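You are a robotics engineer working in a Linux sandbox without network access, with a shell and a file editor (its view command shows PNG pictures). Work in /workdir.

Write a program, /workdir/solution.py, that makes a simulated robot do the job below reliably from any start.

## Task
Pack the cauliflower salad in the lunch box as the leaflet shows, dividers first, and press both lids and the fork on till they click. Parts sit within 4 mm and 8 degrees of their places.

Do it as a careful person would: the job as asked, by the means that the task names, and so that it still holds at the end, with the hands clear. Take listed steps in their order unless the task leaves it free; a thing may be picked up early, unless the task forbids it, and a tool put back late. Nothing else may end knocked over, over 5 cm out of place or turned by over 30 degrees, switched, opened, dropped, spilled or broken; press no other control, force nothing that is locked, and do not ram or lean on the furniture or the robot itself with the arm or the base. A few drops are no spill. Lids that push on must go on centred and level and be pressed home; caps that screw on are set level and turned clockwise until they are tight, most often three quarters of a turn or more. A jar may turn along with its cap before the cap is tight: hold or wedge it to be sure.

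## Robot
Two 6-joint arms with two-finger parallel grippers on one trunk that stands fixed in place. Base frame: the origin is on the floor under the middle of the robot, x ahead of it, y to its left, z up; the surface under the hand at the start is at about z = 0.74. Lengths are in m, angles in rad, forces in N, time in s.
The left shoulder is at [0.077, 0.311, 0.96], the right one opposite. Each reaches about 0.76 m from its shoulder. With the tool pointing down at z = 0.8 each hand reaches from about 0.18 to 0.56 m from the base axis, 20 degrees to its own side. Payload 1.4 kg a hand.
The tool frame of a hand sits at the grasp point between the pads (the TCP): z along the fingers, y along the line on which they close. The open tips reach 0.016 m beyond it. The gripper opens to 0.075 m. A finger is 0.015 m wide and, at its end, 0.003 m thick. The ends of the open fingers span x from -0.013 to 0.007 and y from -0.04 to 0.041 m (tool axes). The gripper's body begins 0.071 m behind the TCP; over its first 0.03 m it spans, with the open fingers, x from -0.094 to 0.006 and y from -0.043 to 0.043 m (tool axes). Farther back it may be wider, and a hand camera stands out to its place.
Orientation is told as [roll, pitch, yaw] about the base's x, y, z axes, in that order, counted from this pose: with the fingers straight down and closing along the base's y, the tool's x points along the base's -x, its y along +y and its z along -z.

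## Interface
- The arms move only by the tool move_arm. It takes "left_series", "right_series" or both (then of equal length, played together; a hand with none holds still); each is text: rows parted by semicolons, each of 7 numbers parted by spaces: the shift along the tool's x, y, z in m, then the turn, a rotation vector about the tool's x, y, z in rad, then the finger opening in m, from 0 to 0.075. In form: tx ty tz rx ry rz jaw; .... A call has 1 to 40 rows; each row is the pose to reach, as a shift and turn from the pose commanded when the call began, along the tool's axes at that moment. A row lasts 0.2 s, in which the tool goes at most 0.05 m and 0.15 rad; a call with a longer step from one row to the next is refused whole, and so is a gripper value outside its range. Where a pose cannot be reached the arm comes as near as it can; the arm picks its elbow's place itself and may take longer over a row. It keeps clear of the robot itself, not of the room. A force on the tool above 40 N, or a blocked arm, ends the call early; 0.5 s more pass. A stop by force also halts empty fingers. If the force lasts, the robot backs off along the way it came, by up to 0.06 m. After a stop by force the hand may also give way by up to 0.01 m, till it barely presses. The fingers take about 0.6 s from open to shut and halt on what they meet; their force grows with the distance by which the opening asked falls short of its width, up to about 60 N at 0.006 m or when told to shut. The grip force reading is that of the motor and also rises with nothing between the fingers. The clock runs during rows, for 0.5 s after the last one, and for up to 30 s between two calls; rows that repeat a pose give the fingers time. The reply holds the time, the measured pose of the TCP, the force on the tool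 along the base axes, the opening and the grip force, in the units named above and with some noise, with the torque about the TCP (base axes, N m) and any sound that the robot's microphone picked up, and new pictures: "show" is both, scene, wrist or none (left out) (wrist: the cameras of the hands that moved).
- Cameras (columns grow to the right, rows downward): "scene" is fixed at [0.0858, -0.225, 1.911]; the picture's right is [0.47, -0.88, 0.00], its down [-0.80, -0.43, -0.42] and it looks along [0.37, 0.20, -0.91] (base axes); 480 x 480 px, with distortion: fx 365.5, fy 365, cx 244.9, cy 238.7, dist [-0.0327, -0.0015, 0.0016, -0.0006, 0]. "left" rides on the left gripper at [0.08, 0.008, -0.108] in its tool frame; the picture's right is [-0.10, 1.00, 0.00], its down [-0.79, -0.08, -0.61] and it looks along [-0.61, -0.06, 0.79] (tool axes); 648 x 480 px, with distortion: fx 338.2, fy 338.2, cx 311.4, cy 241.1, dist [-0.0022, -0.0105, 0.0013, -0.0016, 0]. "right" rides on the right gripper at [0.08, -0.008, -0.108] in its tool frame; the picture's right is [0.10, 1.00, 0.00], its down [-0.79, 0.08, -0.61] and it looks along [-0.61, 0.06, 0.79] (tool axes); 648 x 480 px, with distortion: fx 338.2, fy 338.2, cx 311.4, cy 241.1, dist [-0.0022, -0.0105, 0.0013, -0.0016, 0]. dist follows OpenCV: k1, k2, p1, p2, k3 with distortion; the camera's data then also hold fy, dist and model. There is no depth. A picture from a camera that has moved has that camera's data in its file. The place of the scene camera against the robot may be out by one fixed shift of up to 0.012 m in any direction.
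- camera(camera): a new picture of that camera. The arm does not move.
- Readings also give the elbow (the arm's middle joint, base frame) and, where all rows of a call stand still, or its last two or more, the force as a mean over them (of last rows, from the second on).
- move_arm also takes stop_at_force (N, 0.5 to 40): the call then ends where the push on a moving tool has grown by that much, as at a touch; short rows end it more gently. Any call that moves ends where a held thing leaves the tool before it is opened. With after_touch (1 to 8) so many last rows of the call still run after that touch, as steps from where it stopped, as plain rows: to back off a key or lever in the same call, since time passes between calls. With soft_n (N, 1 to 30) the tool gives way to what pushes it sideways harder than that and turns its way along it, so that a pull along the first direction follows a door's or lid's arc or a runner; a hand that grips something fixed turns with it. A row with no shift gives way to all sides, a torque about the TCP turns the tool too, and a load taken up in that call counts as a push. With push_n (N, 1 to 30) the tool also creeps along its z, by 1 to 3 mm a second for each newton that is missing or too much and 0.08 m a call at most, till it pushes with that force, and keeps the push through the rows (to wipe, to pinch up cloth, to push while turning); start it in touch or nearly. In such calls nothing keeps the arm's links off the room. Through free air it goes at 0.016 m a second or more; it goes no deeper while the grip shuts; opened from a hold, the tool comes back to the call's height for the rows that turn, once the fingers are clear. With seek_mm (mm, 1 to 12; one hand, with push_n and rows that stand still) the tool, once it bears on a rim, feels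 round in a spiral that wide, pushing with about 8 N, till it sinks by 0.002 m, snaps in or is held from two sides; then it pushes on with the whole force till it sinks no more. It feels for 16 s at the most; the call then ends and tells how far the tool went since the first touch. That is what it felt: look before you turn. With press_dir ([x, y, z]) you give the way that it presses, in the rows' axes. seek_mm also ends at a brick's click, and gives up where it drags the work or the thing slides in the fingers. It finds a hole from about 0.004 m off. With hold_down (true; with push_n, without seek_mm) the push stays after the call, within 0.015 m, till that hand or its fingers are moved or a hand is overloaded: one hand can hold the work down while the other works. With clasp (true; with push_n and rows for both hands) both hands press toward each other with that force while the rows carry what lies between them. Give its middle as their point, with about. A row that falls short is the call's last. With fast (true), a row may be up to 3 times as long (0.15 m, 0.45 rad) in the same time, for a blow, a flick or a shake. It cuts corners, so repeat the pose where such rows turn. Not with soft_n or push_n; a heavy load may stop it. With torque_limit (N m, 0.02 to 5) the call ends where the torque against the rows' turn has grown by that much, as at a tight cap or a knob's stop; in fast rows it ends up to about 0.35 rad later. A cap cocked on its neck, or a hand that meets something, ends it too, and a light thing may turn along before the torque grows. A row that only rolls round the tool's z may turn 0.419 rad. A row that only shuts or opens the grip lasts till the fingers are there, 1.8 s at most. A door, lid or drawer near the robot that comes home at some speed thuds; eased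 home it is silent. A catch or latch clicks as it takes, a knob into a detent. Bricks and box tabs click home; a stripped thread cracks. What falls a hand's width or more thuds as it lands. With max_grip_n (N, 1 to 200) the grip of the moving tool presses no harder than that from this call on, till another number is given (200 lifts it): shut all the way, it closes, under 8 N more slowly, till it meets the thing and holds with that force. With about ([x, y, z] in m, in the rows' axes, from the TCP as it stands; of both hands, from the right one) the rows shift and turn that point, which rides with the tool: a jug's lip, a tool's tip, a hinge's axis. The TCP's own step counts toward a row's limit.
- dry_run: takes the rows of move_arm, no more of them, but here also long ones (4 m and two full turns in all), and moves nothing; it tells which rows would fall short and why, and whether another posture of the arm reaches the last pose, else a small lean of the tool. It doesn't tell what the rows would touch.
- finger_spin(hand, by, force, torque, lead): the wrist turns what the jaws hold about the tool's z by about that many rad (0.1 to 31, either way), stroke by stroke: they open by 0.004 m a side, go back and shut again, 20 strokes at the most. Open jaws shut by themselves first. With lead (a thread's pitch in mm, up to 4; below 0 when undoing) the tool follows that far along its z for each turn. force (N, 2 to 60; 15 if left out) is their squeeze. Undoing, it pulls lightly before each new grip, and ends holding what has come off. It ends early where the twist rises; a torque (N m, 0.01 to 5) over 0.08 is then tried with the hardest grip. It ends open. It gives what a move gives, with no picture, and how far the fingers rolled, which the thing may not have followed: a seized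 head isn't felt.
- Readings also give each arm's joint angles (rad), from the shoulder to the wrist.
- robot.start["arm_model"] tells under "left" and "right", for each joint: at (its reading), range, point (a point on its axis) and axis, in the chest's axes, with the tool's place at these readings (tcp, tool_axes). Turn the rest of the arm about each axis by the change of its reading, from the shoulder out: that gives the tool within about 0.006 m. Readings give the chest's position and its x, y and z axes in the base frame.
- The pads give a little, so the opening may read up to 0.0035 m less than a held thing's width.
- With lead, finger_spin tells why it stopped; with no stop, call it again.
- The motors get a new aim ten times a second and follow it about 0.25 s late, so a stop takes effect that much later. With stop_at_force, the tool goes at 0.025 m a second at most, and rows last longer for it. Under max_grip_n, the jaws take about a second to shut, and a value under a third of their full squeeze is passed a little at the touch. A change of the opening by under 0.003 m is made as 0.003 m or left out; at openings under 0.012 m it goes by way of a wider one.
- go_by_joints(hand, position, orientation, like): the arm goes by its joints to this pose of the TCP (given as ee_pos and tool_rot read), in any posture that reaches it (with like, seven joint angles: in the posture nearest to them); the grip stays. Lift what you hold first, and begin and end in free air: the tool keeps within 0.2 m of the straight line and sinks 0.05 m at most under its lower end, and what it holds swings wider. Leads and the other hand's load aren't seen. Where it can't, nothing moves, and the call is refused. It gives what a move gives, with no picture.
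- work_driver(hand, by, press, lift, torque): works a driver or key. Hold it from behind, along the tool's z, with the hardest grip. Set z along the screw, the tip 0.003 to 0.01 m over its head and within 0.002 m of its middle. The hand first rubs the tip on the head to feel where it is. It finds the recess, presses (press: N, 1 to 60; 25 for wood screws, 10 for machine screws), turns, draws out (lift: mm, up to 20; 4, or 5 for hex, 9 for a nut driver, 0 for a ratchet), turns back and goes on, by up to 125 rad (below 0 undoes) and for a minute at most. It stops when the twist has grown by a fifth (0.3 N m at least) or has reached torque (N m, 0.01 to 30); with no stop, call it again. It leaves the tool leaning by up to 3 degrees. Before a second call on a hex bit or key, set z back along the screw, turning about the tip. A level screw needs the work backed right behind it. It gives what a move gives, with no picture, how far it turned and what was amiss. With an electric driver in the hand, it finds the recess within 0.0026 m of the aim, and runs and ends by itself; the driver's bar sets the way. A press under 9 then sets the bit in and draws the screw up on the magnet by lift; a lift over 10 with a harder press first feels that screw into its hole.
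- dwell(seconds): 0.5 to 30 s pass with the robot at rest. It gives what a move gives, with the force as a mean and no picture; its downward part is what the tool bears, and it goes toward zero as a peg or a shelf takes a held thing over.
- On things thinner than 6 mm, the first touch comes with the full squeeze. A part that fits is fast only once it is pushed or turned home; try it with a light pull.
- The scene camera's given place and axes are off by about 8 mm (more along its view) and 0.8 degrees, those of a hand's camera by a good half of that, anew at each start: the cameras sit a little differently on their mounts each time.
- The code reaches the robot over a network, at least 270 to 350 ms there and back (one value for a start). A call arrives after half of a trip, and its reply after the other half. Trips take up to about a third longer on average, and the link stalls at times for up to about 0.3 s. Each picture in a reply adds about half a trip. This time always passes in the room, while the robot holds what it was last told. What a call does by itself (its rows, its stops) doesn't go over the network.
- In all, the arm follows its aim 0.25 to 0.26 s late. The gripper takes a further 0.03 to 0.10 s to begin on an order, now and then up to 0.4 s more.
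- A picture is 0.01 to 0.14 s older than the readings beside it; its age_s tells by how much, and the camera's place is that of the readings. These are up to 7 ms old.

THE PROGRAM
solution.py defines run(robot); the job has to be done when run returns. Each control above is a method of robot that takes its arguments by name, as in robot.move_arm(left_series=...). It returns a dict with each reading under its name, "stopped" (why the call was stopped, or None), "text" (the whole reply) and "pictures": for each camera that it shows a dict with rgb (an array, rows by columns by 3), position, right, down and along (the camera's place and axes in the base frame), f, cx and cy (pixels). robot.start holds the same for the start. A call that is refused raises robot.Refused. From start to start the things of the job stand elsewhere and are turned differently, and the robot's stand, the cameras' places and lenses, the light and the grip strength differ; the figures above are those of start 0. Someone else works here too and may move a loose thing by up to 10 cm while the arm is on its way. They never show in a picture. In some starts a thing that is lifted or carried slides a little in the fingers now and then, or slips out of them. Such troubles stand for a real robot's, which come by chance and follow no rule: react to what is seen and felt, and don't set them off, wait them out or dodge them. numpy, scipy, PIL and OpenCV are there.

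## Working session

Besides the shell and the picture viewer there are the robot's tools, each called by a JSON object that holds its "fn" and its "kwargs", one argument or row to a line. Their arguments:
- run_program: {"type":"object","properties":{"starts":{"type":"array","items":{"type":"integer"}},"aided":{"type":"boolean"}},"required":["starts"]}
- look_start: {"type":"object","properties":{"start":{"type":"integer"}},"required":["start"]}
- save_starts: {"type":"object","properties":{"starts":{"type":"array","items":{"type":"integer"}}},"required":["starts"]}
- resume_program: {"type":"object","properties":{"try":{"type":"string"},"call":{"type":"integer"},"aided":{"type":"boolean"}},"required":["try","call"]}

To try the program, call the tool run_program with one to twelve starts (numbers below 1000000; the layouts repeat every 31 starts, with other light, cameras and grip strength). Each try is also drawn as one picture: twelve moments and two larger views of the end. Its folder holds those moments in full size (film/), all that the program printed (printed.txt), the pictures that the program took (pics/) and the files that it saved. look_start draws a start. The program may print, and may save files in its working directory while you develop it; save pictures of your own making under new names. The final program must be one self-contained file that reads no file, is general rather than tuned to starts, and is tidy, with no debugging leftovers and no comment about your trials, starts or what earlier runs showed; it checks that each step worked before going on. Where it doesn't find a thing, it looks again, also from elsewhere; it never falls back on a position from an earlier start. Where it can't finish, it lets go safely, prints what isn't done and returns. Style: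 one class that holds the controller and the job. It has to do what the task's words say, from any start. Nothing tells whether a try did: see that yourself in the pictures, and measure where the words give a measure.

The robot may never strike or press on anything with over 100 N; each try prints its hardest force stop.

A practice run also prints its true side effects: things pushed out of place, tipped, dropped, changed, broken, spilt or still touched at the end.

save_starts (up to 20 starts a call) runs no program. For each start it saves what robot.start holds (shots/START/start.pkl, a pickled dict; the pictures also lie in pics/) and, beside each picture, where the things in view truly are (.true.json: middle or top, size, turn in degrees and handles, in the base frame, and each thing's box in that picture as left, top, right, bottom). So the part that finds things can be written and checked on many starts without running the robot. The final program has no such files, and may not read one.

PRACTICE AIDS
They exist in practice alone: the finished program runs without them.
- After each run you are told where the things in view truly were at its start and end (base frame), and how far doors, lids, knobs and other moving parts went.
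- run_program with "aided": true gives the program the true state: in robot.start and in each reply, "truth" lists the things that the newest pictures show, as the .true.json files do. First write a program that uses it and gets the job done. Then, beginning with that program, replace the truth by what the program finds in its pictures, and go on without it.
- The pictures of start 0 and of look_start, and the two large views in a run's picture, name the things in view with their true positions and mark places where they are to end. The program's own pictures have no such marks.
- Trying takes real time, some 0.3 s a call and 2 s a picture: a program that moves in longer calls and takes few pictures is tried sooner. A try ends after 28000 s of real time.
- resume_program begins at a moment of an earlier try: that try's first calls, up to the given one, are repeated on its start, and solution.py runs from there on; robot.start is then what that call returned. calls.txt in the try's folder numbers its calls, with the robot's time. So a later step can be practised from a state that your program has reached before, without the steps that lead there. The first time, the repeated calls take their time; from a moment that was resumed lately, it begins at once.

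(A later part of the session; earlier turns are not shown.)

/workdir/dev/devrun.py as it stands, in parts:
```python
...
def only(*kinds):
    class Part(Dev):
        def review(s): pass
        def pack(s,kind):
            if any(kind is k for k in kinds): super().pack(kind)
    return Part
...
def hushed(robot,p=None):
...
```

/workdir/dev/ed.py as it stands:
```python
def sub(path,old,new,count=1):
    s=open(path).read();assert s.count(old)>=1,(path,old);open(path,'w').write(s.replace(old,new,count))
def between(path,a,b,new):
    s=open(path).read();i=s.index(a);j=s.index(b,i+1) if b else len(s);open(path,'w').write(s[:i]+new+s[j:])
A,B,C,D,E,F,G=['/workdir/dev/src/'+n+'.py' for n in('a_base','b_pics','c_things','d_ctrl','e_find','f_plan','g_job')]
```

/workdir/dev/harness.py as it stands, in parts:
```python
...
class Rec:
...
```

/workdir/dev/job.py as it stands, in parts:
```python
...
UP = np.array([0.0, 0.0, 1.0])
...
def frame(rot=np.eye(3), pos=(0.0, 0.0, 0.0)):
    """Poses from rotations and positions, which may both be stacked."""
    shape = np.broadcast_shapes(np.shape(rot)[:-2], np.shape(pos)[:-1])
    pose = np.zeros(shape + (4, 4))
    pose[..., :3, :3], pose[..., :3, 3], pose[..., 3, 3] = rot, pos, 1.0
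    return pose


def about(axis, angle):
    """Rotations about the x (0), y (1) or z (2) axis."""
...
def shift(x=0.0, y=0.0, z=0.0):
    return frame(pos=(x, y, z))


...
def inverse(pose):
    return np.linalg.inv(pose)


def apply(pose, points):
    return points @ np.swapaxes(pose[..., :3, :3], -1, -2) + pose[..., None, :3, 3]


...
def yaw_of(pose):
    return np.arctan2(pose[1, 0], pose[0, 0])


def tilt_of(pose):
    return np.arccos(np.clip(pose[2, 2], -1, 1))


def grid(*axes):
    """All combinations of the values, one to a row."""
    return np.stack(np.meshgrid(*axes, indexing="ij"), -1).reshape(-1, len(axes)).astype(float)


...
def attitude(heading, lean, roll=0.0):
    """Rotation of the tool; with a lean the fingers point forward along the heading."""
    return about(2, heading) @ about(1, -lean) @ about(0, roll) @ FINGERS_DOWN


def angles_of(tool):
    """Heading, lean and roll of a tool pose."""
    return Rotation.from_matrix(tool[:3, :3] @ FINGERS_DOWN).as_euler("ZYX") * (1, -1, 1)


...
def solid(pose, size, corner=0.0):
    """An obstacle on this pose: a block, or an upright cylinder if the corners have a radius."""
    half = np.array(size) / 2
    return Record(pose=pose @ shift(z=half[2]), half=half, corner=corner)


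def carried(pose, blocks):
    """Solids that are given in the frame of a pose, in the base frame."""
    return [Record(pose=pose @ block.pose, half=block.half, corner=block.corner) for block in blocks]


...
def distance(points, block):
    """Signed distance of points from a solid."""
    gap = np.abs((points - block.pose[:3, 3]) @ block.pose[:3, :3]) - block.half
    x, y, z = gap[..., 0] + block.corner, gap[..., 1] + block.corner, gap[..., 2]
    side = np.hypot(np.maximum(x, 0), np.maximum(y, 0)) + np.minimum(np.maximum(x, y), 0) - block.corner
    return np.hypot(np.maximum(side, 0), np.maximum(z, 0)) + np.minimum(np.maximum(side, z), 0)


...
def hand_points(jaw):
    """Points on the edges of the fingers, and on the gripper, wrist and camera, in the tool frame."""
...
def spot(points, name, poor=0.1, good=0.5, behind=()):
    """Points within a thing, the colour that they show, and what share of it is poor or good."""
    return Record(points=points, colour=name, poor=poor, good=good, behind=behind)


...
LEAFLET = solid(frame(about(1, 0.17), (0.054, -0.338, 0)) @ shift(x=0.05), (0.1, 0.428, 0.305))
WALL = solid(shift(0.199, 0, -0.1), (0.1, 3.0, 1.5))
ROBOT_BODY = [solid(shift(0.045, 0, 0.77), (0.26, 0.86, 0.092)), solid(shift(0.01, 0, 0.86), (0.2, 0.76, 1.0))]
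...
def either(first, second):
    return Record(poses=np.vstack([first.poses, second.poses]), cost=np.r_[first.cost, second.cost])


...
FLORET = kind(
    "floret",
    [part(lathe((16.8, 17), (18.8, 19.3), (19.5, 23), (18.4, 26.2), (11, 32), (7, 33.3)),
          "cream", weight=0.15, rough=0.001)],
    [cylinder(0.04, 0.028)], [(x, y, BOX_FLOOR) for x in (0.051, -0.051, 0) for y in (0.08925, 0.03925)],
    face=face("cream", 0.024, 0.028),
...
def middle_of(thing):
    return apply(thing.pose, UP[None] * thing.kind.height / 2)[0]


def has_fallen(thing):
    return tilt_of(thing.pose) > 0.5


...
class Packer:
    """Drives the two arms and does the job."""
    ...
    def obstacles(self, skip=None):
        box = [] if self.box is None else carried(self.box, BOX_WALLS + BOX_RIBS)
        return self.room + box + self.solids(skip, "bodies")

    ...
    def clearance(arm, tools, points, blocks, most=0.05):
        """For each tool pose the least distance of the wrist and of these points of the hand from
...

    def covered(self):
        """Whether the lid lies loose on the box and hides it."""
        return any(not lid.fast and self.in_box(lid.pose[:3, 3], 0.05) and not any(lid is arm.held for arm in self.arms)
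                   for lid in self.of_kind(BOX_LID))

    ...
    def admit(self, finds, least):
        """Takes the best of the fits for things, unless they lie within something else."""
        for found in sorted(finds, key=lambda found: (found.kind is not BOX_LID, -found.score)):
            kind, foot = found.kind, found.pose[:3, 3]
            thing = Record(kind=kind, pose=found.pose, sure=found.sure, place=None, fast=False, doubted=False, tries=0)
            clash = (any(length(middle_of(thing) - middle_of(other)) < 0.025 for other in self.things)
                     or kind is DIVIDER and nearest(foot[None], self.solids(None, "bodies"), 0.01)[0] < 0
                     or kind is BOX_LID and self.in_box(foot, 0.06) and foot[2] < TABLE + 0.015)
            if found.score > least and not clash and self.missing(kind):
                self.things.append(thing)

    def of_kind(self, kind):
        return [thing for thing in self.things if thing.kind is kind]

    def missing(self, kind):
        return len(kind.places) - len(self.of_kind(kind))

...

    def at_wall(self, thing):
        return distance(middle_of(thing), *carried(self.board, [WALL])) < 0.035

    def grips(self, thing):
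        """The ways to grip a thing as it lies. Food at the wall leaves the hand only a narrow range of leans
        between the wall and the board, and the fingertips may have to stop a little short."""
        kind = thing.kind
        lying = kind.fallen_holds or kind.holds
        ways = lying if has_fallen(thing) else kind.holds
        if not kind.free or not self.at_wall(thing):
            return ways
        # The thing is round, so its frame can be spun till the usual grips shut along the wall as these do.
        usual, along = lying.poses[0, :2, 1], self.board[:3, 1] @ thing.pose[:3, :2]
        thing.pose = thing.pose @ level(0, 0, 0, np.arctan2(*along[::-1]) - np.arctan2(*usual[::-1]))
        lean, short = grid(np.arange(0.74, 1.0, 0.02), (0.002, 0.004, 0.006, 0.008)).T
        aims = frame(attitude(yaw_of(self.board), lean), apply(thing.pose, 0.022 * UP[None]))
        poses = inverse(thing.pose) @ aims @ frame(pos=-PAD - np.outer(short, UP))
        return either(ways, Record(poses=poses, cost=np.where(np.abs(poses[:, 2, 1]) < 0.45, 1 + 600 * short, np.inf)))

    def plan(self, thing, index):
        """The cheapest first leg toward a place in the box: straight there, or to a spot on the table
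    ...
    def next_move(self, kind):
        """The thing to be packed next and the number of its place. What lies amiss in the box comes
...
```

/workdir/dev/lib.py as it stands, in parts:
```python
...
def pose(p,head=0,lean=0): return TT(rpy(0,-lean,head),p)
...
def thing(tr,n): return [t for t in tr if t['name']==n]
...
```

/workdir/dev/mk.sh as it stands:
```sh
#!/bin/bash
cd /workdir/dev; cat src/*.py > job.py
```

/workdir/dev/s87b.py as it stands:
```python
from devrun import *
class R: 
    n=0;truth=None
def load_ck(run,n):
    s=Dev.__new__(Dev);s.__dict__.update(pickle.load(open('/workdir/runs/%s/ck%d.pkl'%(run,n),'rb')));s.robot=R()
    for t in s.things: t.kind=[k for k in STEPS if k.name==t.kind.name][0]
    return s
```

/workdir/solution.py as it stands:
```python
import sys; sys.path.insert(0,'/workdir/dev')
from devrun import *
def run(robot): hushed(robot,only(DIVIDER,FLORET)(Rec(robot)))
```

```bash
cd /workdir/runs; for s in 29 60 91; do echo == $s; awk '/PICK floret \[0.5[6-9]/{f=1} f' 061_start$s/dev.txt | head -16 | cut -c1-170; done; grep -n -E "PICK|FAILED|left the|thud|SURVEY|STUDY|INSPECT" 061_start91/dev.txt | cut -c1-120
```

```text
== 29
229 PICK floret [0.577 0.305] left cost8.1 [0.29 0.18]
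231   confirm floret 1 sc0.84 seen1.00 d [0.7, -2.7, -0.0] e[-0.2, -1.4, -3.2] t0/29
241   down [-0.2, 0.0, 0.2] [0.1, 0.6, 0.1] att [-0.0, 48.0, 0.0] F [-4.0, 0.0, 3.0]
245   grip sc0.52 seen0.73 w 37.3 d [-0.2, 0.0, -0.3] [0.0, -0.0, -0.0] e[0.6, -1.1, -0.9] t1/32
253   down [-1.7, -1.2, 0.8] [-0.6, 0.1, -0.7] att [-75.0, 47.0, 0.0] F [-2.0, 0.0, 4.0]
255 STUDY floret [0.287 0.18 ]
261   admit [('floret', 0.6), ('floret', 0.47), ('floret', 0.3)] []
261   admit [('floret', 0.42), ('floret', 0.3), ('floret', 0.16), ('floret', 0.17), ('floret', 0.19)] []
261   studied [0.04, 0.03] e[-0.1, 0.9, 2.1] t64/65
261 PICK floret [0.283 0.186] left cost21.0 [0.45 0.28]
263   confirm floret 1 sc0.77 seen1.00 d [1.1, -0.1, 0.1] e[1.0, 0.8, 2.3] t64/65
273   down [1.8, -0.4, 1.7] [-0.6, -0.4, -0.3] att [104.0, -27.0, 14.0] F [1.0, 1.0, 4.0]
277   grip sc0.67 seen0.63 w 36.0 d [0.4, -0.0, 0.1] [0.0, 0.0, 0.0] e[1.1, 0.9, 1.9] t62/63
285   down [0.6, 0.5, 0.6] [-0.2, 0.3, -0.4] att [90.0, -29.0, 0.0] F [-0.0, -0.0, 2.0]
287 STUDY floret [0.447 0.28 ]
294   admit [('floret', 0.71), ('floret', 0.35), ('floret', 0.2), ('floret', 0.39), ('floret', 0.36)] [('floret', 'e[-0.4, 1.2, -0.3] t62/66')]
== 60
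228 PICK floret [0.578 0.305] left cost8.2 [0.29 0.18]
230   confirm floret 1 sc0.82 seen1.00 d [1.5, -2.4, 0.1] e[1.6, -2.4, -3.3] t0/29
237   down [-0.1, 0.3, 0.3] [0.6, -0.0, 0.0] att [0.0, 48.0, 0.0] F [-5.0, 0.0, 3.0]
241   grip sc0.45 seen0.73 w 37.0 d [-0.1, 0.0, -0.1] [0.0, -0.0, -0.0] e[0.6, -2.2, -1.8] t1/30
249   down [2.1, -0.4, 1.2] [-0.0, -0.8, -0.2] att [-75.0, 49.0, 0.0] F [0.0, 2.0, 4.0]
251 STUDY floret [0.288 0.18 ]
257   admit [('floret', 0.62), ('floret', 0.61), ('floret', 0.22), ('floret', 0.23)] []
257   admit [('floret', 0.59), ('floret', 0.34), ('floret', 0.18), ('floret', 0.15), ('floret', 0.18), ('floret', 0.25), ('floret', 0.16), ('floret', 0.19)] []
257   studied [0.02, 0.04] e[0.6, 1.0, 2.1] t64/65
257 PICK floret [0.288 0.186] right cost8.8 [ 0.33 -0.32]
260   confirm floret 1 sc0.96 seen0.67 d [-1.1, -0.2, 0.1] e[-0.4, 0.8, 2.2] t64/65
270   down [-0.8, -0.7, -1.0] [0.1, -0.4, 0.1] att [117.0, 25.0, -4.0] F [0.0, 0.0, 3.0]
275   grip sc0.79 seen0.80 w 38.7 d [0.7, -0.0, 0.8] [0.0, -0.1, -0.0] e[0.4, -2.3, 0.7] t0/5
282   down [-0.1, 0.5, 1.5] [-0.6, 0.2, -0.4] att [-120.0, -38.0, 11.0] F [-0.0, -0.0, 4.0]
284 STUDY floret [ 0.328 -0.32 ]
290   studied [0.88, 0.22, 0.3, 0.3, 0.37, 0.23, 0.2, 0.28, 0.31] e[0.2, -1.5, 0.3] t0/0
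== 91
237 PICK floret [0.58  0.305] left cost8.4 [0.29 0.18]
239   confirm floret 1 sc0.83 seen1.00 d [-1.5, -2.7, -0.3] e[0.3, -2.0, -2.4] t0/29
249   down [-1.3, -0.3, -0.6] [-0.5, 0.3, -0.8] att [-0.0, 49.0, 0.0] F [-1.0, 0.0, 3.0]
253   grip sc0.43 seen0.73 w 36.6 d [-0.4, 0.0, -0.4] [0.0, -0.0, -0.0] e[0.5, -1.7, -0.5] t1/35
261   down [-1.0, -1.7, 1.2] [-1.0, 1.1, -1.6] att [-75.0, 50.0, 0.0] F [-1.0, 0.0, 5.0]
263 STUDY floret [0.288 0.18 ]
269   admit [('floret', 0.61), ('floret', 0.17), ('floret', 0.46), ('floret', 0.21)] []
269   admit [('floret', 0.42), ('floret', 0.4), ('floret', 0.18), ('floret', 0.18), ('floret', 0.15), ('floret', 0.21), ('floret', 0.19)] []
269   studied [0.06, 0.06] e[0.7, 0.7, 2.4] t64/65
269 PICK floret [0.285 0.186] right cost8.8 [ 0.33 -0.12]
272   confirm floret 1 sc0.98 seen0.56 d [-1.5, -0.6, 0.1] e[-0.8, 0.1, 2.6] t64/65
281   down [1.0, 0.7, -0.7] [1.0, 0.5, -0.2] att [120.0, 32.0, 9.0] F [6.0, 8.0, -1.0]
   ! 284 move_arm ['heard: thud', 'stopped in row 15 (right hand): the held thing left the tool; the commanded pose is now the measured one']
286   PUT FAILED
286 STUDY floret [0.301 0.13 ]
293   admit [('floret', 0.43), ('floret', 0.55), ('floret', 0.21), ('floret', 0.36)] []
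1:53 SURVEY
3:72 PICK divider [ 0.322 -0.224] right cost0.0 direct
13:105 PICK divider [ 0.279 -0.22 ] right cost0.0 direct
24:135 STUDY floret [0.257 0.406]
27:142 STUDY floret [0.277 0.256]
31:149 PICK floret [0.434 0.275] left cost2.4 direct
38:178 PICK floret [0.278 0.255] left cost2.5 direct
45:211 PICK floret [0.402 0.347] left cost2.4 direct
52:237 PICK floret [0.58  0.305] left cost8.4 [0.29 0.18]
57:263 STUDY floret [0.288 0.18 ]
61:269 PICK floret [0.285 0.186] right cost8.8 [ 0.33 -0.12]
64:   ! 284 move_arm ['heard: thud', 'stopped in row 15 (right hand): the held thing left the tool; the commanded pose i
65:286   PUT FAILED
66:286 STUDY floret [0.301 0.13 ]
69:293 SURVEY
73:312 STUDY floret [0.286 0.087]
77:319 PICK floret [0.257 0.406] left cost2.4 direct
80:   ! 330 move_arm ['stopped in row 8 (left hand): the held thing left the tool; the commanded pose is now the measure
81:332   PUT FAILED
82:332 STUDY floret [0.282 0.325]
85:338 STUDY floret [0.265 0.372]
87:345 PICK floret [0.524 0.434] left cost2.6 direct
94:375 PICK floret [0.304 0.105] right cost17.3 [ 0.33 -0.12]
99:399 STUDY floret [ 0.328 -0.12 ]
102:405 STUDY floret [ 0.35 -0.14]
106:411 PICK floret [ 0.35  -0.141] left cost1.9 direct
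113:448 INSPECT 1
115:454 STUDY floret [0.39  0.123]
118:460 STUDY floret [0.4   0.111]
120:466 PICK floret [0.402 0.113] left cost2.5 [0.41 0.2 ]
125:489 STUDY floret [0.408 0.2  ]
128:496 SURVEY
132:515 STUDY floret [0.262 0.37 ]
134:522 STUDY floret [0.417 0.166]
138:529 PICK floret [0.264 0.372] left cost16.2 [0.45 0.28]
143:549 STUDY floret [0.448 0.28 ]
146:556 STUDY floret [0.444 0.275]
148:562 PICK floret [0.444 0.275] left cost3.4 [0.45 0.28]
153:588 STUDY floret [0.448 0.28 ]
155:594 PICK floret [0.45  0.281] left cost0.3 direct
162:620 PICK floret [0.417 0.166] left cost3.5 [ 0.33 -0.12]
167:642 STUDY floret [ 0.328 -0.12 ]
170:650 STUDY floret [ 0.297 -0.115]
172:656 PICK floret [ 0.298 -0.116] right cost4.8 [ 0.39 -0.14]
177:677 STUDY floret [ 0.388 -0.14 ]
179:683 PICK floret [ 0.387 -0.141] left cost0.5 direct
186:710 INSPECT 6
```

```bash
cd /workdir/runs; cp ../dev/final_v1.py ../solution.py; for s in 25 56 87; do echo == $s; grep -n -A3 -E "STUDY floret \[0.6[5-9]|SURVEY" 061_start$s/dev.txt | head -22 | cut -c1-170; done; tail -12 061_start56/dev.txt | cut -c1-170; cd ../dev; grep -n "^def filling" -A32 src/b_pics.py; grep -n "^def spot" -A8 src/*.py;  grep -n "stalk\|cream" src/b_pics.py
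```

```text
== 25
1:52 SURVEY
2-71   missing [] unsure ['floret', 'floret']
3-71 PICK divider [ 0.404 -0.264] right cost0.0 direct
4-73   confirm divider 1 sc1.00 seen0.83 d [1.0, -3.4, -0.3] e[0.0, -3.2, 1.8] t0/0
--
24:136 STUDY floret [0.661 0.246]
25-143   studied [0.61, 0.72, 0.38, 0.48, 0.67, 0.57, 0.25, 0.23, 0.43, 0.31, 0.27, 0.31] e[-3.4, 2.1, -0.2] t69/63
26-143 STUDY floret [0.335 0.464]
27-149   studied [0.87, 0.2, 0.23, 0.31, 0.26, 0.28, 0.24, 0.25, 0.34] e[-1.2, 1.0, -0.1] t0/0
== 56
1:55 SURVEY
2-74   admit [('cucumb', 0.17), ('cucumb', 0.31), ('cucumb', 0.17)] []
3-94   admit [('floret', 0.89), ('floret', 0.69), ('floret', 0.63), ('floret', 0.6), ('floret', 0.54), ('floret', 0.5), ('floret', 0.5), ('floret', 0.3), ('floret', 0.18)
4-94   admit [('cucumb', 0.16)] []
--
34:191 STUDY floret [0.664 0.243]
35-197   admit [('floret', 0.66), ('floret', 0.3)] [('floret', 'e[-3.9, -0.3, 0.6] t67/66')]
36-197   studied [0.01, 0.0, 0.01, 0.0] e[-18.2, 9.7, 8.9] t0/66
37:197 STUDY floret [0.663 0.233]
38-203   studied [0.6, 0.71, 0.1, 0.5, 0.69, 0.23, 0.17, 0.3, 0.37, 0.27, 0.23, 0.45] e[-3.8, -0.5, -0.7] t68/66
39-203 PICK floret [0.453 0.287] left cost2.6 direct
40-205   confirm floret 1 sc0.92 seen1.00 d [0.3, 1.1, 0.0] e[-0.7, 1.3, -0.5] t0/0
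--
82:385 STUDY floret [0.663 0.234]
83-391   admit [('floret', 0.65), ('floret', 0.26)] []
84-391   studied [0.0, 0.0, 0.02, 0.0] e[-5.2, -0.8, 0.0] t67/66
85-391 NO PLAN floret [0.661 0.233 0.749] 67.6
86:391 STUDY floret [0.661 0.233]
87-397   studied [0.59, 0.71, 0.09, 0.51, 0.21, 0.39, 0.7, 0.23, 0.21, 0.28, 0.4, 0.29] e[-3.8, -0.2, -1.0] t68/66
88-397 NO PLAN floret [0.663 0.234 0.748] 68.4
89:397 STUDY floret [0.663 0.234]
90-403   admit [('floret', 0.67), ('floret', 0.21)] []
== 87
1:52 SURVEY
2-71   admit [('cucumb', 0.44), ('cucumb', 0.16), ('cucumb', 0.18), ('cucumb', 0.65), ('cucumb', 0.35)] [('cucumber chunk', 'e[-48.5, -6.9, 47.9] t8/0')]
3-71   missing [] unsure ['floret', 'floret', 'cucumber chunk']
4-71 PICK divider [ 0.405 -0.265] right cost0.0 direct
--
32:159 SURVEY
33-178   admit [('cucumb', 0.56), ('cucumb', 0.16), ('cucumb', 0.17), ('cucumb', 0.28), ('cucumb', 0.16)] [('cucumber chunk', 'e[-8.8, -23.4, 15.1] t12/0')]
34-198   admit [('floret', 0.94), ('floret', 0.36), ('floret', 0.63), ('floret', 0.42), ('floret', 0.69), ('floret', 0.5), ('floret', 0.65), ('floret', 0.41), ('floret', 
35-198   admit [('cucumb', 0.25), ('cucumb', 0.15), ('cucumb', 0.19)] []
547 STUDY floret [0.663 0.235]
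553   studied [0.6, 0.73, 0.09, 0.53, 0.21, 0.39, 0.7, 0.27, 0.19, 0.27, 0.4, 0.27] e[-3.1, 0.2, -1.1] t68/66
553 NO PLAN floret [0.663 0.235 0.748] 68.6
553 STUDY floret [0.663 0.235]
559   studied [0.55, 0.72, 0.08, 0.5, 0.2, 0.37, 0.68, 0.28, 0.19, 0.29, 0.39, 0.27] e[-2.3, 0.1, -1.2] t68/66
559 NO PLAN floret [0.664 0.235 0.748] 68.8
559 STUDY floret [0.664 0.235]
565   admit [('floret', 0.66), ('floret', 0.26)] []
565   studied [0.0, 0.0, 0.02, 0.0] e[-2.8, 0.1, -1.4] t68/66
Stopped: a floret is not in its place
Not done: floret, cucumber chunk, corn cup, dressing pot, dressing pot lid, lunch box lid, fork
566 END 1092 194
230:def filling(views, pose, area, screens, lenient):
231-    """How well the pictures show the colour of a spot, from 0 to 1. If lenient, glare counts as hidden."""
232-    points = apply(pose, area.points)
233-    count = len(points) / 8
234-    total = count * (0.25 * area.poor + 0.75 * area.good)
235-    for view in views:
236-        pixels = project(view, points)
237-        free = sample(view.gripper, pixels, outside=1.0).ravel() < 0.5
238-        shown, light = sample(colour(view, area.colour), pixels).ravel(), sample(view.image, pixels)[:, 0]
239-        if lenient:
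240-            free &= (shown > 0.5) | (light.min(1) < 0.85 * view.ceiling) & (light.max(1) < 0.97 * view.ceiling)
241-        for block in list(screens) + carried(pose, area.behind):
242-            free &= ~blocked(view.pose[:3, 3], points, block)
243-        total, count = total + shown[free].sum(), count + free.sum()
244-    return float(ramp(total / count, area.poor, area.good))
245-
246-
247-def hollow(views, pose):
248-    """Whether the pot's lid shows its open side at the top of this pose. The wall inside its rim is
249-    then much darker than the rim."""
250-    shades = [1.0]
251-    for view in views:
252-        rim, wall = (project(view, apply(pose, ring(radius, 0.012))) for radius in (0.024, 0.0205))
253-        free = sample(view.gripper, rim, outside=1.0) + sample(view.gripper, wall, outside=1.0) == 0
254-        free &= sample(colour(view, "green"), rim) > 0.5
255-        shades += list(sample(view.image, wall)[free, 1] / sample(view.image, rim)[free, 1])
256-    return np.percentile(shades, 20) < 0.75
257-
258-
259-def box_guesses(view):
260-    """Rough poses of the box from the largest filled patches of its colour. Such a patch may be cut
261-    off at any side, and the camera's pitch may be well off."""
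262-    filled = cv2.morphologyEx((colour(view, "teal") > 0.5).astype(np.uint8), cv2.MORPH_CLOSE, disc(3))
src/b_pics.py:225:def spot(points, name, poor=0.1, good=0.5, behind=()):
src/b_pics.py-226-    """Points within a thing, the colour that they show, and what share of it is poor or good."""
src/b_pics.py-227-    return Record(points=points, colour=name, poor=poor, good=good, behind=behind)
src/b_pics.py-228-
src/b_pics.py-229-
src/b_pics.py-230-def filling(views, pose, area, screens, lenient):
src/b_pics.py-231-    """How well the pictures show the colour of a spot, from 0 to 1. If lenient, glare counts as hidden."""
src/b_pics.py-232-    points = apply(pose, area.points)
src/b_pics.py-233-    count = len(points) / 8
76:    "cream": lambda r, b, g: band(r + 0.7 * b, -0.4, -0.22, -0.01, 0.03) * band(b, -0.26, -0.19, -0.05, -0.015)
80:    "stalk": lambda r, b, g: ramp(r + b, -0.11, -0.16) * band(b, -0.5, -0.4, -0.15, -0.11)
```

```bash
cd /workdir/dev; cat > s193.py <<'E'
from s135 import *
s=load_ck('060_start25',79);s.say=lambda *a:0;arm=s.left
blocks=s.room
for y in (0.245,0.235,0.23,0.225,0.22,0.215,0.21):
    head=np.array([0.6845,y,0.7584]);o=[]
    for hs,rs in (((0,),(0,)),((0,),(0,-.1,-.2,-.3)),((0,-.1,-.2,-.3),(0,)),((0,-.05,-.1,-.2,-.3),(0,-.05,-.1,-.2,-.3,-.45))):
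        h,r,lean,short=grid(hs,rs,np.arange(.7,1.1,.02),(.004,)).T
        T=frame(about(0,r)@attitude(h,lean),head)@frame(pos=-PAD-np.outer(short,UP))
        f=s.clearance(arm,T,hand_points(.044),blocks,.02);i=f.argmax()
        o.append('%.1f(h%.2f r%.2f l%.2f)'%(f[i]*1e3,h[i],r[i],lean[i]))
    # shut fingers on top
    h,r,lean=grid(np.arange(-1.5,.1,.1),(0,-.2,.2),np.arange(.3,1.3,.04)).T
    T=frame(attitude(h,lean,r),head+(-.007,0,.014))@frame(pos=-PAD)
    f=s.clearance(arm,T,hand_points(0),blocks,.02);i=f.argmax()
    print(y,*o,'| drag %.1f(h%.2f r%.2f l%.2f)'%(f[i]*1e3,h[i],r[i],lean[i]))
E
OMP_NUM_THREADS=1 python s193.py
```

```text
0.245 0.4(h0.00 r0.00 l0.86) 0.4(h0.00 r0.00 l0.86) 0.4(h0.00 r0.00 l0.86) 0.4(h0.00 r0.00 l0.86) | drag 6.7(h0.00 r0.00 l0.90)
0.235 0.2(h0.00 r0.00 l0.86) 0.2(h0.00 r0.00 l0.86) 0.2(h0.00 r0.00 l0.86) 0.2(h0.00 r0.00 l0.86) | drag 3.7(h0.00 r0.00 l0.90)
0.23 -4.8(h0.00 r0.00 l0.88) -1.7(h0.00 r-0.10 l0.86) -4.8(h0.00 r0.00 l0.88) -1.7(h0.00 r-0.10 l0.86) | drag 1.2(h0.00 r-0.20 l0.90)
0.225 -9.8(h0.00 r0.00 l0.96) -1.9(h0.00 r-0.20 l0.84) -6.7(h-0.30 r0.00 l0.96) -1.9(h0.00 r-0.20 l0.84) | drag 1.2(h0.00 r-0.20 l0.90)
0.22 -14.8(h0.00 r0.00 l1.00) -3.8(h0.00 r-0.30 l0.84) -10.6(h-0.30 r0.00 l0.98) -3.8(h0.00 r-0.30 l0.84) | drag 1.2(h0.00 r-0.20 l0.90)
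0.215 -19.8(h0.00 r0.00 l1.02) -5.8(h0.00 r-0.30 l0.82) -14.9(h-0.30 r0.00 l1.00) -4.5(h0.00 r-0.45 l0.88) | drag -2.2(h0.00 r-0.20 l0.90)
0.21 -23.2(h0.00 r0.00 l0.72) -10.1(h0.00 r-0.30 l0.78) -19.2(h-0.30 r0.00 l1.02) -4.5(h0.00 r-0.45 l0.88) | drag -6.0(h-0.20 r-0.20 l0.94)
```

```bash
cd /workdir/dev; cat > e_.py <<'E'
from ed import *
sub(F,'''    def at_wall(self, thing):
        return distance(middle_of(thing), *carried(self.board, [WALL])) < 0.035

''','')
sub(E,'''    def covered(self):
''','''    def at_wall(self, thing):
        return distance(middle_of(thing), *carried(self.board, [WALL])) < 0.045

    def covered(self):
''')
sub(E,'''        """Takes the best of the fits for things, unless they lie within something else."""
''','''        """Takes the best of the fits for things, unless they lie within something else. Against the white
        wall a fit is never sure."""
''')
sub(E,'''            if found.score > least and not clash and self.missing(kind):
''','''            if found.score > least and not clash and self.missing(kind):
                thing.sure &= not self.at_wall(thing)
''')
sub(F,'''        lean, short = grid(np.arange(0.74, 1.0, 0.02), (0.002, 0.004, 0.006, 0.008)).T
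        aims = frame(attitude(yaw_of(self.board), lean), apply(thing.pose, 0.022 * UP[None]))
''','''        lean, roll, short = grid(np.arange(0.76, 0.95, 0.02), (0, -0.1, -0.2), (0.002, 0.004, 0.006, 0.008)).T
        aims = frame(self.board[:3, :3] @ about(0, roll) @ attitude(0, lean), apply(thing.pose, 0.022 * UP[None]))
''')
sub(F,'''        return either(ways, Record(poses=poses, cost=np.where(np.abs(poses[:, 2, 1]) < 0.45, 1 + 600 * short, np.inf)))
''','''        cost = np.where(np.abs(poses[:, 2, 1]) < 0.45, 1 + 600 * short - roll, np.inf)
        return either(ways, Record(poses=poses, cost=cost))
''')
E
python e_.py; ./mk.sh; cat > s194.py <<'E'
from s135 import *
import time,glob
run='061_start56';ns=sorted(int(f.split('ck')[-1][:-4]) for f in glob.glob('../runs/%s/ck*.pkl'%run))
for n in ns[-9::2]:
    s=load_ck(run,n);s.say=lambda *a:0;t,i=Packer.next_move(s,FLORET)
    for dy in (0,-.008):
        t.pose=shift(y=dy)@t.pose
        t0=time.time();leg=Packer.plan(s,t,i)
        if leg:
            tool=t.pose@leg.turn@leg.hold;head=apply(inverse(leg.hold),.022*UP[None])[0]
            print(n,middle_of(t),dg(tilt_of(t.pose)),'cost %.1f'%leg.cost,'att',dg(angles_of(tool)),'head',mm(head),'free',mm(s.clearance(leg.arm,tool[None],hand_points(.044),s.obstacles(t),.02)),leg.spot[:2,3],'%.1fs'%(time.time()-t0))
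        else: print(n,middle_of(t),None)
E
OMP_NUM_THREADS=1 python s194.py
```

```text
511 [0.6793 0.2334 0.7541] 68.9 cost 27.1 att [6.3, 47.8, -8.5] head [-1.5, -0.0, 16.0] free [1.5] [0.5287 0.22  ] 6.9s
511 [0.6793 0.2254 0.7541] 68.9 cost 27.8 att [12.0, 45.8, -16.5] head [-1.5, -0.0, 16.0] free [0.3] [0.5287 0.22  ] 7.5s
523 [0.6788 0.2334 0.7539] 69.1 cost 26.9 att [6.1, 46.7, -8.4] head [-1.5, -0.0, 16.0] free [1.0] [0.5287 0.22  ] 7.9s
523 [0.6788 0.2254 0.7539] 69.1 cost 28.0 att [12.0, 45.8, -16.5] head [-1.5, -0.0, 14.0] free [-0.5] [0.5287 0.22  ] 7.6s
535 [0.6787 0.2332 0.7538] 68.9 cost 26.8 att [6.1, 46.7, -8.4] head [-1.5, -0.0, 16.0] free [1.0] [0.5287 0.22  ] 7.9s
535 [0.6787 0.2252 0.7538] 68.9 cost 27.6 att [12.0, 45.8, -16.5] head [-1.5, -0.0, 14.0] free [-0.4] [0.5287 0.22  ] 7.7s
547 [0.6786 0.2331 0.754 ] 68.6 cost 26.7 att [6.1, 46.7, -8.4] head [-1.5, 0.0, 16.0] free [1.1] [0.5287 0.22  ] 8.3s
547 [0.6786 0.2251 0.754 ] 68.6 cost 27.3 att [12.0, 45.8, -16.5] head [-1.5, 0.0, 14.0] free [-0.4] [0.5287 0.22  ] 8.6s
559 [0.6797 0.2331 0.7538] 68.8 cost 27.2 att [6.3, 47.8, -8.5] head [-1.5, 0.0, 16.0] free [1.2] [0.5287 0.22  ] 8.9s
559 [0.6797 0.2251 0.7538] 68.8 cost 28.0 att [12.0, 45.8, -16.5] head [-1.5, -0.0, 16.0] free [0.0] [0.5287 0.22  ] 9.1s
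```

```bash
cd /workdir/dev; cat > e_.py <<'E'
from ed import *
sub(C,"WALL = solid(shift(0.199, 0, -0.1)","WALL = solid(shift(0.201, 0, -0.1)")
sub(F,"1 + 600 * short - roll","1 + (short / 0.003) ** 2 - roll")
E
python e_.py; ./mk.sh; sed -i 's/s=load_ck(run,n);s.say/s=load_ck(run,n);s.room=ROBOT_BODY+carried(s.board,[BOARD,LEAFLET,WALL])+s.room[5:];s.say/; s/ns\[-9::2\]/ns[-9::4]/' s194.py; OMP_NUM_THREADS=1 python s194.py
cat > sol_far.py <<'E'
import sys; sys.path.insert(0,'/workdir/dev')
from devrun import *
class Far(only(FLORET)):
    """Practice only: ends once the floret from the wall is in the box."""
    def next_move(s,kind):
        loose=[t for t in s.of_kind(kind) if t.place is None]
        if not any(s.at_wall(t) or has_fallen(t) for t in loose): raise RuntimeError('wall floret done')
        return super().next_move(kind)
def run(robot): hushed(robot,Far(Rec(robot)))
E
cp sol_far.py ../solution.py
```

```text
511 [0.6793 0.2334 0.7541] 68.9 cost 25.3 att [6.1, 46.7, -8.4] head [-1.5, -0.0, 12.0] free [-0.5] [0.5287 0.22  ] 8.2s
511 [0.6793 0.2254 0.7541] 68.9 cost 26.9 att [12.0, 45.8, -16.5] head [-1.5, -0.0, 12.0] free [-0.9] [0.5287 0.22  ] 8.1s
535 [0.6787 0.2332 0.7538] 68.9 cost 24.7 att [6.1, 46.7, -8.4] head [-1.5, -0.0, 12.0] free [0.1] [0.5287 0.22  ] 8.1s
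535 [0.6787 0.2252 0.7538] 68.9 cost 27.8 att [12.0, 45.8, -16.5] head [-1.5, -0.0, 14.0] free [-0.2] [0.5287 0.22  ] 7.9s
559 [0.6797 0.2331 0.7538] 68.8 cost 25.5 att [6.1, 46.7, -8.4] head [-1.5, 0.0, 12.0] free [-0.8] [0.5287 0.22  ] 8.5s
559 [0.6797 0.2251 0.7538] 68.8 cost 27.8 att [12.0, 45.8, -16.5] head [-1.5, -0.0, 14.0] free [-0.3] [0.5287 0.22  ] 8.5s
```

{"fn": "run_program", "kwargs": {
  "starts": [56,87,118,149,180,122],
  "aided": true
}}

```text
start 56: the program ran to its end; ended at 597 s after 200 calls; force stops 0; side effects: none; picture: runs/062_start56/film.png
truly, at the start (base frame, m): lunch box middle [0.497, -0.033, 0.765], turned -95.0 degrees; divider middle [0.362, -0.254, 0.767], turned -104.0 degrees; divider middle [0.405, -0.264, 0.767], turned -104.0 degrees; raw floret middle [0.337, 0.463, 0.757], turned -131.0 degrees; raw floret middle [0.681, 0.245, 0.756], turned 103.0 degrees; raw floret middle [0.623, 0.471, 0.757], turned -18.0 degrees; raw floret middle [0.454, 0.287, 0.765], turned -1.0 degrees; raw floret middle [0.548, 0.307, 0.765], turned 98.0 degrees; raw floret middle [0.627, 0.39, 0.765], turned -135.0 degrees; cucumber chunk middle [0.406, 0.363, 0.752], turned -62.0 degrees; cucumber chunk middle [0.443, 0.211, 0.76], turned 41.0 degrees; cucumber chunk middle [0.481, 0.137, 0.752], turned -109.0 degrees; sweet corn cup middle [0.358, 0.204, 0.759], turned -136.0 degrees; dressing pot middle [0.325, 0.294, 0.758], turned -105.0 degrees; dressing pot lid middle [0.412, 0.474, 0.746], turned -8.0 degrees; lunch box lid middle [0.564, -0.389, 0.754], turned 94.0 degrees
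truly, at the end (base frame, m): lunch box middle [0.497, -0.033, 0.765], turned -95.0 degrees; divider middle [0.362, -0.254, 0.767], turned -104.0 degrees; divider middle [0.405, -0.264, 0.767], turned -104.0 degrees; raw floret middle [0.337, 0.463, 0.757], turned -131.0 degrees; raw floret middle [0.531, 0.224, 0.765], turned 97.0 degrees; raw floret middle [0.623, 0.471, 0.757], turned -18.0 degrees; raw floret middle [0.556, 0.05, 0.761], turned -96.0 degrees; raw floret middle [0.547, 0.307, 0.765], turned 98.0 degrees; raw floret middle [0.627, 0.39, 0.765], turned -135.0 degrees; cucumber chunk middle [0.406, 0.363, 0.752], turned -62.0 degrees; cucumber chunk middle [0.443, 0.211, 0.76], turned 41.0 degrees; cucumber chunk middle [0.481, 0.137, 0.752], turned -109.0 degrees; sweet corn cup middle [0.358, 0.204, 0.759], turned -136.0 degrees; dressing pot middle [0.325, 0.294, 0.758], turned -105.0 degrees; dressing pot lid middle [0.412, 0.474, 0.746], turned -8.0 degrees; lunch box lid middle [0.564, -0.389, 0.754], turned 94.0 degrees
{'SURVEY': 1, 'STUDY': 4}
Stopped: wall floret done
Not done: divider, floret, cucumber chunk, corn cup, dressing pot, dressing pot lid, lunch box lid, fork
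200 END 524 99

start 87: the program ran to its end; ended at 1117 s after 354 calls; force stops 0; side effects: none; picture: runs/062_start87/film.png
truly, at the start (base frame, m): lunch box middle [0.497, -0.033, 0.765], turned -95.0 degrees; divider middle [0.362, -0.254, 0.767], turned -104.0 degrees; divider middle [0.405, -0.264, 0.767], turned -104.0 degrees; raw floret middle [0.337, 0.463, 0.757], turned -131.0 degrees; raw floret middle [0.681, 0.245, 0.756], turned 103.0 degrees; raw floret middle [0.623, 0.471, 0.757], turned -18.0 degrees; raw floret middle [0.454, 0.287, 0.765], turned -1.0 degrees; raw floret middle [0.548, 0.307, 0.765], turned 98.0 degrees; raw floret middle [0.627, 0.39, 0.765], turned -135.0 degrees; cucumber chunk middle [0.406, 0.363, 0.752], turned -62.0 degrees; cucumber chunk middle [0.443, 0.211, 0.76], turned 41.0 degrees; cucumber chunk middle [0.481, 0.137, 0.752], turned -109.0 degrees; sweet corn cup middle [0.358, 0.204, 0.759], turned -136.0 degrees; dressing pot middle [0.325, 0.294, 0.758], turned -105.0 degrees; dressing pot lid middle [0.412, 0.474, 0.746], turned -8.0 degrees; lunch box lid middle [0.564, -0.389, 0.754], turned 94.0 degrees
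truly, at the end (base frame, m): lunch box middle [0.499, -0.033, 0.765], turned -96.0 degrees; divider middle [0.362, -0.254, 0.767], turned -104.0 degrees; divider middle [0.405, -0.264, 0.767], turned -104.0 degrees; raw floret middle [0.337, 0.463, 0.757], turned -131.0 degrees; raw floret middle [0.53, 0.218, 0.765], turned -168.0 degrees; raw floret middle [0.623, 0.471, 0.757], turned -18.0 degrees; raw floret middle [0.56, 0.05, 0.761], turned -97.0 degrees; raw floret middle [0.548, 0.307, 0.765], turned 98.0 degrees; raw floret middle [0.627, 0.39, 0.765], turned -135.0 degrees; cucumber chunk middle [0.406, 0.363, 0.752], turned -62.0 degrees; cucumber chunk middle [0.443, 0.211, 0.76], turned 41.0 degrees; cucumber chunk middle [0.469, 0.14, 0.752], turned -107.0 degrees; sweet corn cup middle [0.358, 0.204, 0.759], turned -136.0 degrees; dressing pot middle [0.325, 0.294, 0.758], turned -105.0 degrees; dressing pot lid middle [0.412, 0.474, 0.746], turned -8.0 degrees; lunch box lid middle [0.564, -0.389, 0.754], turned 94.0 degrees
{'SURVEY': 3, 'STUDY': 12}
Stopped: wall floret done
Not done: divider, floret, cucumber chunk, corn cup, dressing pot, dressing pot lid, lunch box lid, fork
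354 END 951 263

start 118: the program ran to its end; ended at 645 s after 221 calls; force stops 0; side effects: none; picture: runs/062_start118/film.png
truly, at the start (base frame, m): lunch box middle [0.497, -0.033, 0.765], turned -95.0 degrees; divider middle [0.362, -0.254, 0.767], turned -104.0 degrees; divider middle [0.405, -0.264, 0.767], turned -104.0 degrees; raw floret middle [0.337, 0.463, 0.757], turned -131.0 degrees; raw floret middle [0.681, 0.245, 0.756], turned 103.0 degrees; raw floret middle [0.623, 0.471, 0.757], turned -18.0 degrees; raw floret middle [0.454, 0.287, 0.765], turned -1.0 degrees; raw floret middle [0.548, 0.307, 0.765], turned 98.0 degrees; raw floret middle [0.627, 0.39, 0.765], turned -135.0 degrees; cucumber chunk middle [0.406, 0.363, 0.752], turned -62.0 degrees; cucumber chunk middle [0.443, 0.211, 0.76], turned 41.0 degrees; cucumber chunk middle [0.481, 0.137, 0.752], turned -109.0 degrees; sweet corn cup middle [0.358, 0.204, 0.759], turned -136.0 degrees; dressing pot middle [0.325, 0.294, 0.758], turned -105.0 degrees; dressing pot lid middle [0.412, 0.474, 0.746], turned -8.0 degrees; lunch box lid middle [0.564, -0.389, 0.754], turned 94.0 degrees
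truly, at the end (base frame, m): lunch box middle [0.497, -0.033, 0.765], turned -96.0 degrees; divider middle [0.362, -0.254, 0.767], turned -104.0 degrees; divider middle [0.405, -0.264, 0.767], turned -104.0 degrees; raw floret middle [0.337, 0.463, 0.757], turned -131.0 degrees; raw floret middle [0.556, 0.142, 0.757], turned 28.0 degrees; raw floret middle [0.623, 0.471, 0.757], turned -18.0 degrees; raw floret middle [0.555, 0.05, 0.761], turned -23.0 degrees; raw floret middle [0.548, 0.307, 0.765], turned 98.0 degrees; raw floret middle [0.627, 0.39, 0.765], turned -135.0 degrees; cucumber chunk middle [0.406, 0.363, 0.752], turned -62.0 degrees; cucumber chunk middle [0.443, 0.211, 0.76], turned 41.0 degrees; cucumber chunk middle [0.481, 0.137, 0.752], turned -109.0 degrees; sweet corn cup middle [0.358, 0.204, 0.759], turned -136.0 degrees; dressing pot middle [0.325, 0.294, 0.758], turned -105.0 degrees; dressing pot lid middle [0.412, 0.474, 0.746], turned -8.0 degrees; lunch box lid middle [0.564, -0.389, 0.754], turned 94.0 degrees
{'SURVEY': 1, 'STUDY': 7}
Stopped: wall floret done
Not done: divider, floret, cucumber chunk, corn cup, dressing pot, dressing pot lid, lunch box lid, fork
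221 END 519 76

start 149: the program ran to its end; ended at 618 s after 212 calls; force stops 0; side effects: none; picture: runs/062_start149/film.png
truly, at the start (base frame, m): lunch box middle [0.497, -0.033, 0.765], turned -95.0 degrees; divider middle [0.362, -0.254, 0.767], turned -104.0 degrees; divider middle [0.405, -0.264, 0.767], turned -104.0 degrees; raw floret middle [0.338, 0.463, 0.757], turned -131.0 degrees; raw floret middle [0.681, 0.245, 0.756], turned 103.0 degrees; raw floret middle [0.623, 0.471, 0.757], turned -19.0 degrees; raw floret middle [0.454, 0.287, 0.765], turned -2.0 degrees; raw floret middle [0.548, 0.307, 0.765], turned 98.0 degrees; raw floret middle [0.627, 0.39, 0.765], turned -135.0 degrees; cucumber chunk middle [0.406, 0.363, 0.752], turned -62.0 degrees; cucumber chunk middle [0.443, 0.211, 0.76], turned 41.0 degrees; cucumber chunk middle [0.481, 0.137, 0.752], turned -110.0 degrees; sweet corn cup middle [0.358, 0.203, 0.759], turned -136.0 degrees; dressing pot middle [0.325, 0.294, 0.758], turned -105.0 degrees; dressing pot lid middle [0.412, 0.474, 0.746], turned -9.0 degrees; lunch box lid middle [0.564, -0.39, 0.754], turned 94.0 degrees
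truly, at the end (base frame, m): lunch box middle [0.497, -0.033, 0.765], turned -96.0 degrees; divider middle [0.362, -0.254, 0.767], turned -104.0 degrees; divider middle [0.405, -0.264, 0.767], turned -104.0 degrees; raw floret middle [0.338, 0.463, 0.757], turned -131.0 degrees; raw floret middle [0.551, 0.005, 0.761], turned 113.0 degrees; raw floret middle [0.623, 0.471, 0.757], turned -19.0 degrees; raw floret middle [0.556, 0.05, 0.761], turned 9.0 degrees; raw floret middle [0.548, 0.307, 0.765], turned 98.0 degrees; raw floret middle [0.627, 0.39, 0.765], turned -135.0 degrees; cucumber chunk middle [0.343, 0.394, 0.752], turned -60.0 degrees; cucumber chunk middle [0.443, 0.211, 0.76], turned 41.0 degrees; cucumber chunk middle [0.481, 0.137, 0.752], turned -110.0 degrees; sweet corn cup middle [0.358, 0.203, 0.759], turned -136.0 degrees; dressing pot middle [0.325, 0.294, 0.758], turned -105.0 degrees; dressing pot lid middle [0.412, 0.474, 0.746], turned -9.0 degrees; lunch box lid middle [0.564, -0.39, 0.754], turned 94.0 degrees
{'SURVEY': 1, 'STUDY': 6}
Stopped: wall floret done
Not done: divider, floret, cucumber chunk, corn cup, dressing pot, dressing pot lid, lunch box lid, fork
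212 END 492 75

start 180: the program ran to its end; ended at 1104 s after 336 calls; force stops 0; side effects: none; picture: runs/062_start180/film.png
truly, at the start (base frame, m): lunch box middle [0.497, -0.033, 0.765], turned -95.0 degrees; divider middle [0.362, -0.254, 0.767], turned -104.0 degrees; divider middle [0.405, -0.264, 0.767], turned -104.0 degrees; raw floret middle [0.337, 0.463, 0.757], turned -131.0 degrees; raw floret middle [0.681, 0.245, 0.756], turned 103.0 degrees; raw floret middle [0.623, 0.471, 0.757], turned -18.0 degrees; raw floret middle [0.454, 0.287, 0.765], turned -1.0 degrees; raw floret middle [0.548, 0.307, 0.765], turned 98.0 degrees; raw floret middle [0.627, 0.39, 0.765], turned -135.0 degrees; cucumber chunk middle [0.406, 0.363, 0.752], turned -62.0 degrees; cucumber chunk middle [0.443, 0.211, 0.76], turned 41.0 degrees; cucumber chunk middle [0.481, 0.137, 0.752], turned -109.0 degrees; sweet corn cup middle [0.358, 0.204, 0.759], turned -136.0 degrees; dressing pot middle [0.325, 0.294, 0.758], turned -105.0 degrees; dressing pot lid middle [0.412, 0.474, 0.746], turned -8.0 degrees; lunch box lid middle [0.564, -0.389, 0.754], turned 94.0 degrees
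truly, at the end (base frame, m): lunch box middle [0.497, -0.033, 0.765], turned -95.0 degrees; divider middle [0.362, -0.254, 0.767], turned -104.0 degrees; divider middle [0.405, -0.264, 0.767], turned -104.0 degrees; raw floret middle [0.337, 0.463, 0.757], turned -131.0 degrees; raw floret middle [0.384, 0.077, 0.757], turned 53.0 degrees; raw floret middle [0.623, 0.471, 0.757], turned -18.0 degrees; raw floret middle [0.556, 0.05, 0.761], turned -94.0 degrees; raw floret middle [0.548, 0.307, 0.765], turned 98.0 degrees; raw floret middle [0.627, 0.39, 0.765], turned -135.0 degrees; cucumber chunk middle [0.406, 0.363, 0.752], turned -62.0 degrees; cucumber chunk middle [0.443, 0.211, 0.76], turned 41.0 degrees; cucumber chunk middle [0.487, 0.139, 0.752], turned -109.0 degrees; sweet corn cup middle [0.358, 0.204, 0.759], turned -136.0 degrees; dressing pot middle [0.325, 0.294, 0.758], turned -105.0 degrees; dressing pot lid middle [0.412, 0.474, 0.746], turned -8.0 degrees; lunch box lid middle [0.564, -0.389, 0.754], turned 94.0 degrees
{'SURVEY': 2, 'STUDY': 9}
Stopped: wall floret done
Not done: divider, floret, cucumber chunk, corn cup, dressing pot, dressing pot lid, lunch box lid, fork
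336 END 955 281

start 122: the program ran to its end; ended at 699 s after 244 calls; force stops 0; side effects: none; picture: runs/062_start122/film.png
truly, at the start (base frame, m): lunch box middle [0.394, 0.036, 0.765], turned -90.0 degrees; divider middle [0.278, -0.219, 0.767], turned -95.0 degrees; divider middle [0.322, -0.223, 0.767], turned -95.0 degrees; raw floret middle [0.257, 0.405, 0.757], turned -15.0 degrees; raw floret middle [0.402, 0.346, 0.765], turned 83.0 degrees; raw floret middle [0.524, 0.433, 0.765], turned 4.0 degrees; raw floret middle [0.435, 0.276, 0.765], turned 136.0 degrees; raw floret middle [0.277, 0.255, 0.757], turned 77.0 degrees; raw floret middle [0.578, 0.304, 0.759], turned 172.0 degrees; cucumber chunk middle [0.538, 0.531, 0.752], turned -60.0 degrees; cucumber chunk middle [0.284, 0.489, 0.752], turned 52.0 degrees; cucumber chunk middle [0.359, 0.275, 0.76], turned -41.0 degrees; sweet corn cup middle [0.238, 0.146, 0.759], turned -174.0 degrees; dressing pot middle [0.343, 0.205, 0.758], turned -1.0 degrees; dressing pot lid middle [0.37, 0.527, 0.746], turned -137.0 degrees; lunch box lid middle [0.466, -0.339, 0.754], turned -83.0 degrees
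truly, at the end (base frame, m): lunch box middle [0.396, 0.039, 0.765], turned -90.0 degrees; divider middle [0.278, -0.219, 0.767], turned -95.0 degrees; divider middle [0.322, -0.223, 0.767], turned -95.0 degrees; raw floret middle [0.257, 0.405, 0.757], turned -15.0 degrees; raw floret middle [0.344, 0.128, 0.761], turned 35.0 degrees; raw floret middle [0.524, 0.433, 0.765], turned 4.0 degrees; raw floret middle [0.448, 0.078, 0.761], turned -1.0 degrees; raw floret middle [0.39, -0.116, 0.755], turned -62.0 degrees; cucumber chunk middle [0.538, 0.531, 0.752], turned -60.0 degrees; cucumber chunk middle [0.284, 0.489, 0.752], turned 52.0 degrees; cucumber chunk middle [0.359, 0.275, 0.76], turned -41.0 degrees; sweet corn cup middle [0.238, 0.146, 0.759], turned -174.0 degrees; dressing pot middle [0.343, 0.205, 0.758], turned -1.0 degrees; dressing pot lid middle [0.37, 0.527, 0.746], turned -137.0 degrees; lunch box lid middle [0.466, -0.339, 0.754], turned -83.0 degrees; thin pole middle [0.298, -0.655, 0.796], turned -90.0 degrees
{'SURVEY': 1, 'STUDY': 5}
Stopped: wall floret done
Not done: divider, floret, cucumber chunk, corn cup, dressing pot, dressing pot lid, lunch box lid, fork
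244 END 569 87
```

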